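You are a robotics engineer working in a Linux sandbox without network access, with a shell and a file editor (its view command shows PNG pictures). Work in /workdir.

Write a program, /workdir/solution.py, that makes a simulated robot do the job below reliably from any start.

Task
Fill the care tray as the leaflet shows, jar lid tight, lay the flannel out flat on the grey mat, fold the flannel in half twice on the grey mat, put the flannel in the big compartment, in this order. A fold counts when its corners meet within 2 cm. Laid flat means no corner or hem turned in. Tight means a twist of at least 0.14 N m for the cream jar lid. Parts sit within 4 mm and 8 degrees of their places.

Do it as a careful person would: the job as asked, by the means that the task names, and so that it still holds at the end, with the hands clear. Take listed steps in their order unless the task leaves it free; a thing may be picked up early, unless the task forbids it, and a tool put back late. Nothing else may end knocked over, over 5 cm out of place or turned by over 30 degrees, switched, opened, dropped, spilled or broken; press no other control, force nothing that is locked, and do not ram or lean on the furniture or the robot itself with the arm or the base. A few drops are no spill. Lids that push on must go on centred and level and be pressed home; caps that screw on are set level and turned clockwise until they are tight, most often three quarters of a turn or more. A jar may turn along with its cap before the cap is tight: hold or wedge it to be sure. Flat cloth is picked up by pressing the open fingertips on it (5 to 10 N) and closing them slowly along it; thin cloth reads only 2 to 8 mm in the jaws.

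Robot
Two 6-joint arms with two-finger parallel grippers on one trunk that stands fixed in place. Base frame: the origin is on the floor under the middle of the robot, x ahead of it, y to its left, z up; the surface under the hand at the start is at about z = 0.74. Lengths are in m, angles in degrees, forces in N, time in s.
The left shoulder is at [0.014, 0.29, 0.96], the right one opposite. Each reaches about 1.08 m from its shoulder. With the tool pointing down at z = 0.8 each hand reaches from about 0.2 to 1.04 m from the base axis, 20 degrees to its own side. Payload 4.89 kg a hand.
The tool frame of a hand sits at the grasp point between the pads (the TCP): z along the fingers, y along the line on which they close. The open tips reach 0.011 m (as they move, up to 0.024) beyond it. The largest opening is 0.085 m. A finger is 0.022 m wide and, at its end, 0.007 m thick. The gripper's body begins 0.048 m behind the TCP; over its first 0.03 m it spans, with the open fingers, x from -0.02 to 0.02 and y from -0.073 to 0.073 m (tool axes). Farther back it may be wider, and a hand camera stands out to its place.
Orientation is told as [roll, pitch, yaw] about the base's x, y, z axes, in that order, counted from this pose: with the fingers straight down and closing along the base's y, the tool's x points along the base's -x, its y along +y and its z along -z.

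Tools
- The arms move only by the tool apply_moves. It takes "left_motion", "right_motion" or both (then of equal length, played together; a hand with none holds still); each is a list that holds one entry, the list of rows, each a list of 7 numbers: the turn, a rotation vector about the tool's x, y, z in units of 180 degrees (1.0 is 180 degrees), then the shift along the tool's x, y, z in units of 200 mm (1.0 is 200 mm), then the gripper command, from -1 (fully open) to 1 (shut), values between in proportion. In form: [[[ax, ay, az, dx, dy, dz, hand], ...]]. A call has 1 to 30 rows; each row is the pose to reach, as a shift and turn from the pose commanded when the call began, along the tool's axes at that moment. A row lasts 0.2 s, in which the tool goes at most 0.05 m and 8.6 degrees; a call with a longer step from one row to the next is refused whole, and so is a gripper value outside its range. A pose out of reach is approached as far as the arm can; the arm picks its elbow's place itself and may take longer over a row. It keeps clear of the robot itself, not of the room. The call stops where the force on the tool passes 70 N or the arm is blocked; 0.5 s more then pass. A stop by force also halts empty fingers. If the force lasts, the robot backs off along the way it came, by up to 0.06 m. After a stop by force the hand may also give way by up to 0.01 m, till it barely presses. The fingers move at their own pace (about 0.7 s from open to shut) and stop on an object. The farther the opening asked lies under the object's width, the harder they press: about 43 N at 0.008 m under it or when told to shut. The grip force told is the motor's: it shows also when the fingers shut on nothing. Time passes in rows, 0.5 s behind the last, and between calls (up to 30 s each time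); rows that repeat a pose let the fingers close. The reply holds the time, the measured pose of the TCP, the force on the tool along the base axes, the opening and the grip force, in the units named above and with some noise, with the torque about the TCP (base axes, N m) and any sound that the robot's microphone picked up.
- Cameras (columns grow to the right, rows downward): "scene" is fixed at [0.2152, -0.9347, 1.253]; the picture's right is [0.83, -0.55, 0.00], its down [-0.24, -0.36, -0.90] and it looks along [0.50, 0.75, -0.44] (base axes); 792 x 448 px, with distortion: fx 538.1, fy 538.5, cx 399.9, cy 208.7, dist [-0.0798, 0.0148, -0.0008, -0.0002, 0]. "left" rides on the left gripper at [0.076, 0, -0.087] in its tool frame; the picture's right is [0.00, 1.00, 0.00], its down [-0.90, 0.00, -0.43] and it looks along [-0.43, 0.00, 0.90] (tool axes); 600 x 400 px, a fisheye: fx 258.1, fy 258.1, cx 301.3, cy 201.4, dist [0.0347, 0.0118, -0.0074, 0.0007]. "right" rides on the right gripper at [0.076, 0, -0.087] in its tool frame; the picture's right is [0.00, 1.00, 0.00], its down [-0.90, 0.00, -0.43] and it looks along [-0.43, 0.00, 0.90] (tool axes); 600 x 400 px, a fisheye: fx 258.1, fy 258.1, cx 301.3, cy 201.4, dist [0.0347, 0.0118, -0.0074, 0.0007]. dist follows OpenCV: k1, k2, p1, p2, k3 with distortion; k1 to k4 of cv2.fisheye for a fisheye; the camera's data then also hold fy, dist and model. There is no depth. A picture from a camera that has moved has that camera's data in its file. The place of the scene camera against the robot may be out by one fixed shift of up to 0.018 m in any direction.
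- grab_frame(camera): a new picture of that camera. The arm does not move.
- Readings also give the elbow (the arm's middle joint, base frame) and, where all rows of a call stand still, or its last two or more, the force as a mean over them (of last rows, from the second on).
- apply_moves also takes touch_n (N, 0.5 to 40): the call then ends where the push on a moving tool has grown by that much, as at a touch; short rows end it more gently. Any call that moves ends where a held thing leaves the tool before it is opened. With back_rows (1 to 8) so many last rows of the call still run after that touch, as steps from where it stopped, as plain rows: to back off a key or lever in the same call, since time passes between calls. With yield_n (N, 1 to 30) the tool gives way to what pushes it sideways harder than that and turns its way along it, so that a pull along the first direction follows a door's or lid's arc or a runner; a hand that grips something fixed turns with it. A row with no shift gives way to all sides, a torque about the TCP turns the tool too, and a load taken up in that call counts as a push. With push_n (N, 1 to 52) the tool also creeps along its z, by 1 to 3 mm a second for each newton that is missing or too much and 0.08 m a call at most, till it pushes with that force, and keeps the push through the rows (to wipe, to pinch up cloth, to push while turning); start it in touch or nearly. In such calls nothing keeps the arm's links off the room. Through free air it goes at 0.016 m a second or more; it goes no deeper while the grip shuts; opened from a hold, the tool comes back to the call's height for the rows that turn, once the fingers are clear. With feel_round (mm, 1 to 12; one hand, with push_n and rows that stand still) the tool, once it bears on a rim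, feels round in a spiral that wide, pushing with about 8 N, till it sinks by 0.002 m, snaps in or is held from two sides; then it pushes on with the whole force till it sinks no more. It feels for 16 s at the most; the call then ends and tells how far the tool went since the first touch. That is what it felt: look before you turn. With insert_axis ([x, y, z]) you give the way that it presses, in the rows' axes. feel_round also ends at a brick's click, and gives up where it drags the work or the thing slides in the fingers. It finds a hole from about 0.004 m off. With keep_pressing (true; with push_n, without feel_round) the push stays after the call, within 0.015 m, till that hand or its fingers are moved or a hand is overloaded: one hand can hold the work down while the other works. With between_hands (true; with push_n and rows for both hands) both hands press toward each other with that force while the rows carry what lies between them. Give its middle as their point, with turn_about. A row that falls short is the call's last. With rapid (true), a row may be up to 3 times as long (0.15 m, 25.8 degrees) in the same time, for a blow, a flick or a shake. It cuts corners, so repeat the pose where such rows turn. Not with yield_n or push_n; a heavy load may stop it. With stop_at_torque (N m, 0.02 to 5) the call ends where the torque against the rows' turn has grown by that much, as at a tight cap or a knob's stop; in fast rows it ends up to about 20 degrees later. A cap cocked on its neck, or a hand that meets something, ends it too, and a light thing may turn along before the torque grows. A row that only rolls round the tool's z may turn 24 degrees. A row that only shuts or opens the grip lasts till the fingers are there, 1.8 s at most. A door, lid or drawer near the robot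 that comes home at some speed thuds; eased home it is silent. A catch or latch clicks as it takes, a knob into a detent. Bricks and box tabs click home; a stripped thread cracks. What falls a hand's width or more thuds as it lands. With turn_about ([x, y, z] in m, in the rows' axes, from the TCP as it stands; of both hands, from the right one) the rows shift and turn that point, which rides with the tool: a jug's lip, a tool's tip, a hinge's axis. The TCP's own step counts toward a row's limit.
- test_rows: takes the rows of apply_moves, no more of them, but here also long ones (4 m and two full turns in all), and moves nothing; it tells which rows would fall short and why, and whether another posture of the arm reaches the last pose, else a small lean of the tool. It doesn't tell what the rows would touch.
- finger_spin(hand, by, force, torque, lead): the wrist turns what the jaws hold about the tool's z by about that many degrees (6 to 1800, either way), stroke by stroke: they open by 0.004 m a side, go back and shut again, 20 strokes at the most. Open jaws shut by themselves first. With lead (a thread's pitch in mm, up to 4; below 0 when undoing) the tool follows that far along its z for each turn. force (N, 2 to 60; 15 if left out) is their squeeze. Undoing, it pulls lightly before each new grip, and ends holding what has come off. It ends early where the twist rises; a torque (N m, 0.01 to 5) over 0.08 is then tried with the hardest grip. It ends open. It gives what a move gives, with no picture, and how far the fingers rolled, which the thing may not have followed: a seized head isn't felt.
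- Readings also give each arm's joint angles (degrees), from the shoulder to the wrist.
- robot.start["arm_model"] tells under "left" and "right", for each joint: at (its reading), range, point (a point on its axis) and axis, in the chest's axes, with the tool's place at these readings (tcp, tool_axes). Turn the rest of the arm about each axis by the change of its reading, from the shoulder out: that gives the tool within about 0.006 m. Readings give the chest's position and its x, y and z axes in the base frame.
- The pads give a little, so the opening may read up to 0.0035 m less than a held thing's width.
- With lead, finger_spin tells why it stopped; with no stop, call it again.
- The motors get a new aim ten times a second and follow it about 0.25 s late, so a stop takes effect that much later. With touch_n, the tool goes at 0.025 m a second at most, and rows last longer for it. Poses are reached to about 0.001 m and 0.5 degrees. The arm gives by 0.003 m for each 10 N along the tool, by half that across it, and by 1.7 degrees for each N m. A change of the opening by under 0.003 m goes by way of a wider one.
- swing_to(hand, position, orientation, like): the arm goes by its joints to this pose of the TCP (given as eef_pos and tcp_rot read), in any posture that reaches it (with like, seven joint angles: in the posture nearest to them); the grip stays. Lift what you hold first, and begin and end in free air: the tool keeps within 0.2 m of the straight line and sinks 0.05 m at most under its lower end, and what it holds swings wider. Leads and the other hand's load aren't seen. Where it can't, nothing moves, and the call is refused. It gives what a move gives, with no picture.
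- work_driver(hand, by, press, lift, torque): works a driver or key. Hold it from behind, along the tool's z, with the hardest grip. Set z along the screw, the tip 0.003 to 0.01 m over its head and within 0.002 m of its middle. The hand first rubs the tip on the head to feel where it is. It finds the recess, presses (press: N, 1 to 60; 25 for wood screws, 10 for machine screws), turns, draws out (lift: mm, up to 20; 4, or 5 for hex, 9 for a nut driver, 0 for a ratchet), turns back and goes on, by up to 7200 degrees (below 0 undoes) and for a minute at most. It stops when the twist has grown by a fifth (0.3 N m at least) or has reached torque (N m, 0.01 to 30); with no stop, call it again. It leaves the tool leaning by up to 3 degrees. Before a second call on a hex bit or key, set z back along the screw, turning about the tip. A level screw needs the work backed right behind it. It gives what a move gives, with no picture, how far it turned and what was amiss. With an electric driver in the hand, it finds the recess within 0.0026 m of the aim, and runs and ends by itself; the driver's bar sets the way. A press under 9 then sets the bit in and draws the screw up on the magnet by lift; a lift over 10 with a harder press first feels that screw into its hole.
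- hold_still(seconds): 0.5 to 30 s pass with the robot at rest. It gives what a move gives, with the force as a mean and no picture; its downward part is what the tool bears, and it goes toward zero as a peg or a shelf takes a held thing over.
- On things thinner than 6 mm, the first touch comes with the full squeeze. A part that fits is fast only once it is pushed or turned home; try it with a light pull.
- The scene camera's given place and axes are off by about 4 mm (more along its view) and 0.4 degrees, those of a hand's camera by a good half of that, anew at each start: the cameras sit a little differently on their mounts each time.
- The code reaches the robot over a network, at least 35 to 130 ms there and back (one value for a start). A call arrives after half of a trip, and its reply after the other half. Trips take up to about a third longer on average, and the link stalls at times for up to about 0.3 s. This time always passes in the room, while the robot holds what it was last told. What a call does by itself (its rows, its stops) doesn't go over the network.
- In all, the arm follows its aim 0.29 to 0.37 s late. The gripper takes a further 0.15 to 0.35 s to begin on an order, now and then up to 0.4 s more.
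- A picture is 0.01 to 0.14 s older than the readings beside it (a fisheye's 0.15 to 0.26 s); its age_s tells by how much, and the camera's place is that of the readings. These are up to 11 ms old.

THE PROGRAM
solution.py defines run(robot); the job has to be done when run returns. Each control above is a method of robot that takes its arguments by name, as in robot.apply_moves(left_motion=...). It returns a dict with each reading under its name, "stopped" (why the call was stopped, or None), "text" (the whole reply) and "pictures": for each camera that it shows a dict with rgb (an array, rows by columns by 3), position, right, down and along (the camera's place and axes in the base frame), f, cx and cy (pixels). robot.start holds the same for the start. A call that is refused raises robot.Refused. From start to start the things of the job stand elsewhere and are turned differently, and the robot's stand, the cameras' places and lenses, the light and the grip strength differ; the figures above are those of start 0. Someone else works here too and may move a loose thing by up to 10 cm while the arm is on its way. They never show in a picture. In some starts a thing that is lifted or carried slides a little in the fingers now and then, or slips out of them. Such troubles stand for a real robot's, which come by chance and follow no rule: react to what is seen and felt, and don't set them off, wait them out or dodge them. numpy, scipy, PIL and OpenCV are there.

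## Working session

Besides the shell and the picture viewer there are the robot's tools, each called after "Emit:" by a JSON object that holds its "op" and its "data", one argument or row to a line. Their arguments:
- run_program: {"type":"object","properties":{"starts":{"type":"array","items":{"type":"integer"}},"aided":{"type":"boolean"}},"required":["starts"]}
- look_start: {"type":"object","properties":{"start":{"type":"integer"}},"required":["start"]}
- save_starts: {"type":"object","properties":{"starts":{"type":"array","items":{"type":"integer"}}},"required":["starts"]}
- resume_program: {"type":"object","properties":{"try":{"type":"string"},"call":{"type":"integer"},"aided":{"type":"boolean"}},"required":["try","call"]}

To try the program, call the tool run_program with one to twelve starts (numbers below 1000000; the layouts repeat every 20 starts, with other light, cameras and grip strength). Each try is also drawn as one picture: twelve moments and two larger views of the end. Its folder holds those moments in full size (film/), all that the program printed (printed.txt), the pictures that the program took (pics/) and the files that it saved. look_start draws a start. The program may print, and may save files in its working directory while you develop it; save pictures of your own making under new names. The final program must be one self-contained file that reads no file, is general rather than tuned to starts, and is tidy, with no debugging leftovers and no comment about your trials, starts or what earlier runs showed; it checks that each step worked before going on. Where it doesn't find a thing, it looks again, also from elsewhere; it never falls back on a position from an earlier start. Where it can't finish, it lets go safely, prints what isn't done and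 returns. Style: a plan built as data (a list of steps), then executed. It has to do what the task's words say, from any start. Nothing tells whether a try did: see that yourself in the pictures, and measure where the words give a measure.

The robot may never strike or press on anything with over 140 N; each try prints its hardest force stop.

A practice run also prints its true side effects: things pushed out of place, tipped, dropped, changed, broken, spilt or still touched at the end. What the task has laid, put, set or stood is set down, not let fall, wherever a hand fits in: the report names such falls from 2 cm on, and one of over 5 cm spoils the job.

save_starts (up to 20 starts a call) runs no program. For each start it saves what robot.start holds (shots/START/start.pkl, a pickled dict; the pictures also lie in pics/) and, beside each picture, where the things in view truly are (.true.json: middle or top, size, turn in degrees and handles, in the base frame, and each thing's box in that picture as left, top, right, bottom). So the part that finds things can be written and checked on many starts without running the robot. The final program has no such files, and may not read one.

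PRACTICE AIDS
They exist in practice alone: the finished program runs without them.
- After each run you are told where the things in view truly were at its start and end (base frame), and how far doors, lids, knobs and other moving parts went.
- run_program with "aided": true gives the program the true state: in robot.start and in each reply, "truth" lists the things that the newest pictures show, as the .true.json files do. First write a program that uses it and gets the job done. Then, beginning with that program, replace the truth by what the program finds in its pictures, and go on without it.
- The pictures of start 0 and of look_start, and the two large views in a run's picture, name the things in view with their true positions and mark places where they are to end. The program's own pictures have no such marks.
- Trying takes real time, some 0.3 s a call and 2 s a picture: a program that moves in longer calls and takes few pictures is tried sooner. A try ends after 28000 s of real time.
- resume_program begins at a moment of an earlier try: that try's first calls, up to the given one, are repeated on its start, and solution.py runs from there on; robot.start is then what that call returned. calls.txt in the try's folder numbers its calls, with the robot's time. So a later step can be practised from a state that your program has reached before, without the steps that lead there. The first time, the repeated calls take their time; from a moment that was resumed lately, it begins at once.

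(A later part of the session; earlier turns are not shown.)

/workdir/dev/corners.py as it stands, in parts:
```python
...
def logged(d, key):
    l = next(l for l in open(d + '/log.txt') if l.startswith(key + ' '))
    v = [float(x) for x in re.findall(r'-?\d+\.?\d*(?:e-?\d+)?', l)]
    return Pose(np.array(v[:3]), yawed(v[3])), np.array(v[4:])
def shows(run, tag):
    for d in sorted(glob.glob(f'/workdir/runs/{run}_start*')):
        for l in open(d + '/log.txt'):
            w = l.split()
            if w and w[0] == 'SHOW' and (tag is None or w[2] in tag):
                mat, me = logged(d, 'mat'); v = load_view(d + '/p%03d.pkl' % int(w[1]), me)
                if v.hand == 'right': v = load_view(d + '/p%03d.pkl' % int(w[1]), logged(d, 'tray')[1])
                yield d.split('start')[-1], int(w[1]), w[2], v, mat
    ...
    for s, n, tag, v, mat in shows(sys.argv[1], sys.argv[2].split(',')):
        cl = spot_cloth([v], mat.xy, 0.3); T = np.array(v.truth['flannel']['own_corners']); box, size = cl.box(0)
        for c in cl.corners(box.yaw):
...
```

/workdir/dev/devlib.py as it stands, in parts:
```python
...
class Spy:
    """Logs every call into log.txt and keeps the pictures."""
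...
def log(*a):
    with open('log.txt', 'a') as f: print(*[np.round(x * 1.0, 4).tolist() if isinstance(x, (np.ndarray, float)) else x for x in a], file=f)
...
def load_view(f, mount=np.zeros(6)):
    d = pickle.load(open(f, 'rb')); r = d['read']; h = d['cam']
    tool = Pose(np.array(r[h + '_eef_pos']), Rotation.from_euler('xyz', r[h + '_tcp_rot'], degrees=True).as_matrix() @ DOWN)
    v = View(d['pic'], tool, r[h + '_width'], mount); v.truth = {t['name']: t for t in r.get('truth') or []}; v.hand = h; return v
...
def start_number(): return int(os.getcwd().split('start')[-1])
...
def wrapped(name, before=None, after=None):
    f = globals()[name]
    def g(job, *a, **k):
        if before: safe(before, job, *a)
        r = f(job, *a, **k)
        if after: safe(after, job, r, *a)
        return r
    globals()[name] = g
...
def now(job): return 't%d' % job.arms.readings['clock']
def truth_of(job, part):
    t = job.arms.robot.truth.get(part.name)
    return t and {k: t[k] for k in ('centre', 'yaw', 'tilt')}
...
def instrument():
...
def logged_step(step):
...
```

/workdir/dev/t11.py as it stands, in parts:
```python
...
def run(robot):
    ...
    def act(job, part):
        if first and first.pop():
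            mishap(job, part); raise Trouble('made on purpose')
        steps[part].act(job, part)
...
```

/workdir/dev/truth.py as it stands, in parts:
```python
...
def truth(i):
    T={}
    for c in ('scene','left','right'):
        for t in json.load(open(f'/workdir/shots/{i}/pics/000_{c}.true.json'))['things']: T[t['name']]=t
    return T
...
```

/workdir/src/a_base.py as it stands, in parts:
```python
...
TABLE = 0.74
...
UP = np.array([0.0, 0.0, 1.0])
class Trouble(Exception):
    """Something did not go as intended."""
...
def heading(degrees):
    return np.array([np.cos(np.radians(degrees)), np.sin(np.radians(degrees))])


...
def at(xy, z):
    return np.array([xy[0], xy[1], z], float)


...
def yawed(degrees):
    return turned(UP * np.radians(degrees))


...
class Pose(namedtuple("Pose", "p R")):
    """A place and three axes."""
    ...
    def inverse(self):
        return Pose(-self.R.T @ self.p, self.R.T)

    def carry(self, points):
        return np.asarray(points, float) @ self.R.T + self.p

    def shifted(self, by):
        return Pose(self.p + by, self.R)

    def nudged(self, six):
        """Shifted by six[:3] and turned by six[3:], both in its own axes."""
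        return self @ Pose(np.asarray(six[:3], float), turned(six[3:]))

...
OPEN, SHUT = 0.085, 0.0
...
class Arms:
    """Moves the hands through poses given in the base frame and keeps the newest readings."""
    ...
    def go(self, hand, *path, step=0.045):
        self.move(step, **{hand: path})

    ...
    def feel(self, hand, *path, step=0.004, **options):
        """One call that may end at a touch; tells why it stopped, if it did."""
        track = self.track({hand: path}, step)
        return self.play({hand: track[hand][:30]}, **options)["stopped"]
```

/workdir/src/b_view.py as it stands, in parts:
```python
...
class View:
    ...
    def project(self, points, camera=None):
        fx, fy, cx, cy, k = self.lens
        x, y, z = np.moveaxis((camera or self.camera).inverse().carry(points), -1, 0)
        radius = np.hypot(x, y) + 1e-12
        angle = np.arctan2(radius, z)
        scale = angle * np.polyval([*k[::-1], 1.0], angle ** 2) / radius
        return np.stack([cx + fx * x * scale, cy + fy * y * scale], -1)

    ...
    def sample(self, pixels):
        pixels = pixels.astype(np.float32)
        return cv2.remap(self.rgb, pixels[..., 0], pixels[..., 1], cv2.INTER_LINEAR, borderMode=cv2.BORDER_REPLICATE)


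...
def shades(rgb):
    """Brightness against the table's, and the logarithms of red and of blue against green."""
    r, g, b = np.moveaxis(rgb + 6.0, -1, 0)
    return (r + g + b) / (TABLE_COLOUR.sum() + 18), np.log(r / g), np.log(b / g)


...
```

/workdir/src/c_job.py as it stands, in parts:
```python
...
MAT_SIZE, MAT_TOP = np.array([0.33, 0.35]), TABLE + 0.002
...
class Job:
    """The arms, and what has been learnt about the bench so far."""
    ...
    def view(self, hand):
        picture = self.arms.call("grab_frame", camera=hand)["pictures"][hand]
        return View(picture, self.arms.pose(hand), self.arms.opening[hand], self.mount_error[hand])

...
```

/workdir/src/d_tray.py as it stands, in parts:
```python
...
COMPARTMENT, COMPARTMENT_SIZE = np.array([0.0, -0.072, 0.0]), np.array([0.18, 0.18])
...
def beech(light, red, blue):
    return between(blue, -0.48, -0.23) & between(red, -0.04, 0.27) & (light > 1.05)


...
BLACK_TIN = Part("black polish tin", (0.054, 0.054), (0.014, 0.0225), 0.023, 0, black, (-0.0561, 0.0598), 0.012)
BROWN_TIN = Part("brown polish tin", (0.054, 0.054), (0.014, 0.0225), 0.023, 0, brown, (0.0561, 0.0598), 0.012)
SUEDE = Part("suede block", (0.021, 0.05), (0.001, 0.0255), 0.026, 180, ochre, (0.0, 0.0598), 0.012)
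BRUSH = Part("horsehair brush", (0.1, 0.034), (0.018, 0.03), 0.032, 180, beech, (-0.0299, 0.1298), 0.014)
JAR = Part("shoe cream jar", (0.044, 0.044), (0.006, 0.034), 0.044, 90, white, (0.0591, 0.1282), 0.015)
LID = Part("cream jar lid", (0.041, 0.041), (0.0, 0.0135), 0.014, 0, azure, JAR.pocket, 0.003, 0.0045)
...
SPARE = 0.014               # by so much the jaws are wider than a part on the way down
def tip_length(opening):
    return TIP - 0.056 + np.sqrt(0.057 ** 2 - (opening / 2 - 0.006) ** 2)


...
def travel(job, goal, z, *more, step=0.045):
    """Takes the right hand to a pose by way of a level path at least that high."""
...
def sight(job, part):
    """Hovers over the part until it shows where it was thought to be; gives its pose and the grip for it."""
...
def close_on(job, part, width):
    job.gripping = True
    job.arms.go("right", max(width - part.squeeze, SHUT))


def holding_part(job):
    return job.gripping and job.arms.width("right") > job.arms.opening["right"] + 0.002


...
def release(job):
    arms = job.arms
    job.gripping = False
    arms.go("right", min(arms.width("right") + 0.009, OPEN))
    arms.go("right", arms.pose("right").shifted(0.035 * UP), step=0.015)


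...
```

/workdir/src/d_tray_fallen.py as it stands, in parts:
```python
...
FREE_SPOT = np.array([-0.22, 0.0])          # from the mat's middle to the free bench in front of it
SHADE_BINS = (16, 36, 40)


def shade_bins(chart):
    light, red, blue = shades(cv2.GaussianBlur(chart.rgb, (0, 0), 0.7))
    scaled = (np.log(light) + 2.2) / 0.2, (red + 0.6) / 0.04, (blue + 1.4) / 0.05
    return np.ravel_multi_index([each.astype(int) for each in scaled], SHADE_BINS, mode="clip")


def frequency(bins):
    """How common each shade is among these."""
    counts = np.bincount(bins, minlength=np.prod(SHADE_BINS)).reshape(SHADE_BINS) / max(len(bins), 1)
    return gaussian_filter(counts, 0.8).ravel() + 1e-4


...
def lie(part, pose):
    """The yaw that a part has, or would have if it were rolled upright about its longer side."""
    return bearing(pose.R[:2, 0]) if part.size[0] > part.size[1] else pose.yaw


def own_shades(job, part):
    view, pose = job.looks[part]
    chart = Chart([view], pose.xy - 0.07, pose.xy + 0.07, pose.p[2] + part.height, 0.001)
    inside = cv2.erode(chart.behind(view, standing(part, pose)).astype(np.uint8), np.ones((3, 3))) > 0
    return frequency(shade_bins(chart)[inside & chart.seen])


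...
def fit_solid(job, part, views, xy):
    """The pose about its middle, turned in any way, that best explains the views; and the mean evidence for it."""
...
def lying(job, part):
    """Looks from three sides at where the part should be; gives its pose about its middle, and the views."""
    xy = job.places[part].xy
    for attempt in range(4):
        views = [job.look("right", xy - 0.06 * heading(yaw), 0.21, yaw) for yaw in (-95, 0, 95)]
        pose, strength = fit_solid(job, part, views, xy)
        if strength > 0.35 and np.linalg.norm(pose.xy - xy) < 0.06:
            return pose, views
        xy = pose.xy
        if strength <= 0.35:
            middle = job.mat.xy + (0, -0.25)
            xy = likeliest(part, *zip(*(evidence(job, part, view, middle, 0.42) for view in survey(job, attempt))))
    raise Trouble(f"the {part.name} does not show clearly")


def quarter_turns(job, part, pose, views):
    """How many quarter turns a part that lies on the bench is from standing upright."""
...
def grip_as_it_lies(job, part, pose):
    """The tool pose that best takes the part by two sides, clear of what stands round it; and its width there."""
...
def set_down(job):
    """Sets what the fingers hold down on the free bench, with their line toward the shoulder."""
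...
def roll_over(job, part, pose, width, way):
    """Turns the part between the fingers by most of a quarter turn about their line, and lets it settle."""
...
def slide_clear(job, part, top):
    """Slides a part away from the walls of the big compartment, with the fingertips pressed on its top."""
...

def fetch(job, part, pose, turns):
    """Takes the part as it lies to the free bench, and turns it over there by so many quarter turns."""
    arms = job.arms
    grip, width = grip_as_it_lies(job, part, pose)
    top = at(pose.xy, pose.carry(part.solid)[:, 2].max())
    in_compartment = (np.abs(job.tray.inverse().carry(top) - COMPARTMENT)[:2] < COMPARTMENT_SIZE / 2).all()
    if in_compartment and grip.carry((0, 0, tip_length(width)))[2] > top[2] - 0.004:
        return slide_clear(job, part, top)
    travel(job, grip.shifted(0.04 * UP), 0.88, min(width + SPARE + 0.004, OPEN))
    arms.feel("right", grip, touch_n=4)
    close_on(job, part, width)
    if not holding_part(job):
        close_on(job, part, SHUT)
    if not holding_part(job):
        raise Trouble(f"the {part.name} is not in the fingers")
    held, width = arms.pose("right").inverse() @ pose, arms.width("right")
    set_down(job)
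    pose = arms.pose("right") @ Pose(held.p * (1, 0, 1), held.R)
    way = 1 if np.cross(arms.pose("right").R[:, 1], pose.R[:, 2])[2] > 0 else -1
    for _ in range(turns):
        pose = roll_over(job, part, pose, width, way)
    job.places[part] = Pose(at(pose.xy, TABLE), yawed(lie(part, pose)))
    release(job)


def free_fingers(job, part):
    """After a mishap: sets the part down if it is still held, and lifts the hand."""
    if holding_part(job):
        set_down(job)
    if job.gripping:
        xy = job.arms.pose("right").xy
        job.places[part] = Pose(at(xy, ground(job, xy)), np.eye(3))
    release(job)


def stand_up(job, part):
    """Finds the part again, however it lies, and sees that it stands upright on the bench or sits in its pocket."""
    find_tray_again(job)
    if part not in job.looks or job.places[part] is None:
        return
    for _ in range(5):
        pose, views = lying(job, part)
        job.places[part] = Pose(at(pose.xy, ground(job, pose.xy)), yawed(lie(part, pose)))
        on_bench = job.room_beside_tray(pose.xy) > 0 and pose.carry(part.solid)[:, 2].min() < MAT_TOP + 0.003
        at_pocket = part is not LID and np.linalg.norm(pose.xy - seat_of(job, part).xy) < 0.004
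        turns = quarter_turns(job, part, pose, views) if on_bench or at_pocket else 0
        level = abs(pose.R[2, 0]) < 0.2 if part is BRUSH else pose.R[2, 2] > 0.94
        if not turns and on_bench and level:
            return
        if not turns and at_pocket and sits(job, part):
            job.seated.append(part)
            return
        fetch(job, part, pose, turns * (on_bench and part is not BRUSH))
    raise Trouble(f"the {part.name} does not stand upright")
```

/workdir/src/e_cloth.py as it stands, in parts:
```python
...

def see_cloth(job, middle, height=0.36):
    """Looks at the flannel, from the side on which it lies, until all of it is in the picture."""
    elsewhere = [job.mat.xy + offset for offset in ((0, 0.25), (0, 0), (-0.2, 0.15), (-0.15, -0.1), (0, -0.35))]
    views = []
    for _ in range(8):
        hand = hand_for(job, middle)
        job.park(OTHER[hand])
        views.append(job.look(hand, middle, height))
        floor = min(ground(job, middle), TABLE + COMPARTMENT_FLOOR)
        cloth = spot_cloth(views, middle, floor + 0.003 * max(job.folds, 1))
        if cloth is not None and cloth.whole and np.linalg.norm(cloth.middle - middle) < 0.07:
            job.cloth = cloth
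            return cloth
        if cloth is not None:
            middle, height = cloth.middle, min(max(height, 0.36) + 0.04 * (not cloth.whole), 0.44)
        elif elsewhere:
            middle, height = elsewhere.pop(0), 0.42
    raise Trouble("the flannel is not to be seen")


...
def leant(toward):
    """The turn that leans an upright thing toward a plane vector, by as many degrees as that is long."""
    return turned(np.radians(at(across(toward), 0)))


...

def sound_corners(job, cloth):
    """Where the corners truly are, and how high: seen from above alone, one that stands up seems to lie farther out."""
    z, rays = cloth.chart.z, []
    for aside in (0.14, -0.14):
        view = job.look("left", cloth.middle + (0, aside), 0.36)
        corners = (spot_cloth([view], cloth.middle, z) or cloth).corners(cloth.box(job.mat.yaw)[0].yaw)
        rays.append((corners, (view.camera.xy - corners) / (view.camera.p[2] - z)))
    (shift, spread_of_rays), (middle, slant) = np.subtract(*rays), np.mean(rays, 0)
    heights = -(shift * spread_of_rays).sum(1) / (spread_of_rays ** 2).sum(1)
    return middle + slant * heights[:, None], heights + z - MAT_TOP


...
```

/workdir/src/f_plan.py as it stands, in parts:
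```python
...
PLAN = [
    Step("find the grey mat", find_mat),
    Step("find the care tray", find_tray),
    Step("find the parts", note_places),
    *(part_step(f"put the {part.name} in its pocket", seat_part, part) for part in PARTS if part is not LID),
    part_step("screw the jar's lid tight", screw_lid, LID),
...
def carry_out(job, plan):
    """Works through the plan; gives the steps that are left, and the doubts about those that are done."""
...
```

View /workdir/view/a.png

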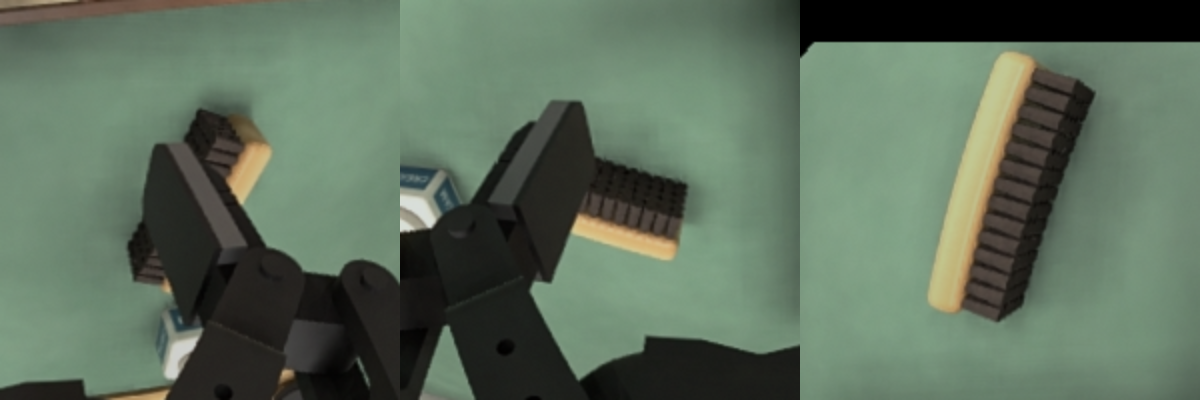

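```bash
cd /workdir && cp -r src /tmp/src_before_brush && python3 - <<'E'
p='src/d_tray_fallen.py'; s=open(p).read()
s=s.replace('''SHADE_BINS = (16, 36, 40)


def shade_bins(chart):
    light, red, blue = shades(cv2.GaussianBlur(chart.rgb, (0, 0), 0.7))
    scaled = (np.log(light) + 2.2) / 0.2, (red + 0.6) / 0.04, (blue + 1.4) / 0.05
    return np.ravel_multi_index([each.astype(int) for each in scaled], SHADE_BINS, mode="clip")
''','''SHADE_BINS = (16, 36, 40)
BRISTLE_SHADES = np.reshape(np.meshgrid((0.3, 0.37, 0.45, 0.56), (0.08, 0.12, 0.16), (-0.13, -0.08)), (3, -1))


def bins_of(light, red, blue):
    scaled = (np.log(light) + 2.2) / 0.2, (red + 0.6) / 0.04, (blue + 1.4) / 0.05
    return np.ravel_multi_index([each.astype(int) for each in scaled], SHADE_BINS, mode="clip")


def shade_bins(chart):
    return bins_of(*shades(cv2.GaussianBlur(chart.rgb, (0, 0), 0.7)))
''')
s=s.replace('''    return frequency(shade_bins(chart)[inside & chart.seen])
''','''    on_top = frequency(shade_bins(chart)[inside & chart.seen])
    return np.maximum(on_top, frequency(bins_of(*BRISTLE_SHADES))) if part is BRUSH else on_top
''')
old=s[s.index('def fetch('):s.index('def free_fingers')]
new='''def seize(job, part, grip, width):
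    """Shuts the fingers on a part whose width is only roughly known."""
    travel(job, grip.shifted(0.04 * UP), 0.88, min(width + SPARE + 0.004, OPEN))
    job.arms.feel("right", grip, touch_n=4)
    close_on(job, part, width)
    if not holding_part(job):
        close_on(job, part, SHUT)
    if not holding_part(job):
        raise Trouble(f"the {part.name} is not in the fingers")


def fetch(job, part, pose, turns):
    """Takes the part as it lies to the free bench, and turns it over there by so many quarter turns."""
    arms = job.arms
    grip, width = grip_as_it_lies(job, part, pose)
    top = at(pose.xy, pose.carry(part.solid)[:, 2].max())
    in_compartment = (np.abs(job.tray.inverse().carry(top) - COMPARTMENT)[:2] < COMPARTMENT_SIZE / 2).all()
    if in_compartment and grip.carry((0, 0, tip_length(width)))[2] > top[2] - 0.004:
        return slide_clear(job, part, top)
    seize(job, part, grip, width)
    held, width = arms.pose("right").inverse() @ pose, arms.width("right")
    set_down(job)
    pose = arms.pose("right") @ Pose(held.p * (1, 0, 1), held.R)
    way = 1 if np.cross(arms.pose("right").R[:, 1], pose.R[:, 2])[2] > 0 else -1
    for _ in range(turns):
        pose = roll_over(job, part, pose, width, way)
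    job.places[part] = Pose(at(pose.xy, TABLE), yawed(lie(part, pose)))
    release(job)


def back_of_brush(pose, views):
    """The way in which the wooden back faces when the brush lies on its side."""
    face = Pose(at(pose.xy, pose.carry(BRUSH.solid)[:, 2].max()), yawed(lie(BRUSH, pose)))

    def wood(side):
        points = face.carry([[(x, side * y, 0) for x in np.linspace(-0.035, 0.035, 15)] for y in (0.004, 0.008, 0.012)])
        return sum(np.sum(beech(*shades(view.sample(view.project(points)))) & view.shows(points)) for view in views)

    return max((1, -1), key=wood) * face.R[:, 1]


def right_brush(job, pose, back):
    """The brush is too long to be held by its ends: it is set down leaning so far that it settles on its bristles."""
    arms, spot = job.arms, job.mat.xy + FREE_SPOT
    grip, width = grip_as_it_lies(job, BRUSH, pose)
    seize(job, BRUSH, grip, width)
    side = np.sign(grip.R[:, 1] @ back)
    level = yawed(90 + 75 * side - grip.yaw) @ grip.R
    tipped = Pose(at(spot, TABLE + 0.045), leant(60 * heading(90 - 15 * side)) @ level)
    travel(job, Pose(at(spot, 0.85), level), 0.87, Pose(at(spot, 0.82), tipped.R), tipped, step=0.03)
    arms.feel("right", tipped.shifted(-0.04 * UP), step=0.002, touch_n=3)
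    job.gripping, job.places[BRUSH] = False, Pose(at(spot, TABLE), yawed(tipped.yaw))
    resting = arms.pose("right").shifted(0.003 * UP)
    clear = resting.nudged((0, 0, -0.045, 0, 0, 0))
    arms.go("right", resting, width + 0.01, clear, clear.shifted(0.04 * UP), step=0.008)
    arms.go("right", Pose(at(clear.xy, 0.88), level))


'''
s=s.replace(old,new)
s=s.replace('''        fetch(job, part, pose, turns * (on_bench and part is not BRUSH))
''','''        if turns and part is BRUSH:
            right_brush(job, pose, back_of_brush(pose, views))
        else:
            fetch(job, part, pose, turns * on_bench)
''')
s=s.replace('''        if strength <= 0.35:
            middle''','''        if strength <= (0.35 if attempt else 0.2):
            middle''')
open(p,'w').write(s)
E
cat > dev/t14.py <<'E'
PATIENCE = 5000
class Stop(BaseException): pass
def run(robot):
    instrument(); job = Job(Arms(Spy(robot))); s = start_number()
    inner = see_cloth
    def limited(job, *a):
        r = inner(job, *a)
        if not job.folds and job.arms.readings['clock'] > 440: raise Stop()
        return r
    globals()['see_cloth'] = limited
    def sounded(job, r, cloth):
        T = np.array(job.arms.robot.truth['flannel']['own_corners']); T = T[[np.linalg.norm(T[:, :2] - x, axis=1).argmin() for x in r[0]]]
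        dg = lambda q: np.round(np.linalg.norm(q[2:, :2] - q[:2, :2], axis=1) * 1e3, 1).tolist()
        log('SOUND', dg(r[0]), 'true', dg(T), 'h', np.round(r[1] * 1e3).astype(int).tolist(), 'true', np.round((T[:, 2] - MAT_TOP) * 1e3).astype(int).tolist())
    wrapped('sound_corners', None, sounded)
    wrapped('right_brush', lambda job, pose, back: log('FETCH brush', back))
    import io, contextlib
    with suppress(Stop), contextlib.redirect_stdout(io.StringIO()):
        if s >= 400:
            steps = {x.things[0]: logged_step(x) for x in PLAN if x.things}; first = [1]
            carry_out(job, [logged_step(x) for x in PLAN[:3]])
            def act(job, part):
                if first and first.pop():
                    pose, _ = sight(job, part)
                    right_brush(job, pose.shifted(UP * part.height / 2), pose.R[:, 1] * (1 if s % 2 else -1) * np.sign(pose.R[:, 1] @ job.arms.pose('right').R[:, 1])); raise Trouble('made on purpose')
                steps[part].act(job, part)
            left, _ = carry_out(job, [dataclasses.replace(steps[BRUSH], act=act, tries=4)])
            log('END', 'FAILED' if left else 'ok', now(job), truth_of(job, BRUSH)); release(job)
            carry_out(job, [logged_step(PLAN[-5])])
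        else: carry_out(job, [logged_step(x) for x in PLAN[:2] + [PLAN[-5]]])
        while job.arms.readings['clock'] < 370:
            left, _ = carry_out(job, [logged_step(x) for x in PLAN[-4:]]); log('DONE', len(left), now(job))
E
dev/mk t14 && cat > /tmp/b.py <<'E'
import sys; sys.path.insert(0,'/workdir/dev')
from corners import *
d='/workdir/runs/058_start187'; tray,me=logged(d,'tray'); mat,_=logged(d,'mat')
job=Job(None); job.mat=mat; job.tray=tray; job.seated=[BLACK_TIN,BROWN_TIN,SUEDE]
job.places={JAR:Pose(at((0.792,-0.475),TABLE),yawed(-89)),LID:Pose(at((0.984,-0.24),TABLE),np.eye(3))}
job.looks[BRUSH]=(load_view(d+'/p073.pkl',me),Pose(at((0.727,-0.334),TABLE),yawed(-111)))
vs=[load_view(d+'/p%03d.pkl'%n,me) for n in (83,85,87)]
pose,st=fit_solid(job,BRUSH,vs,np.array([0.66,-0.26])); print(pose.p,pose.R.round(2),st,lie(BRUSH,pose),quarter_turns(job,BRUSH,pose,vs),back_of_brush(pose,vs))
E
python3 /tmp/b.py
```

```text
[ 0.76353951 -0.36005576  0.76051277] [[ 0.36 -0.23  0.9 ]
 [ 0.93  0.09 -0.35]
 [ 0.    0.97  0.25]] 0.43018131292793876 68.71731604027649 1 [ 0.93180097 -0.36296964 -0.        ]
```

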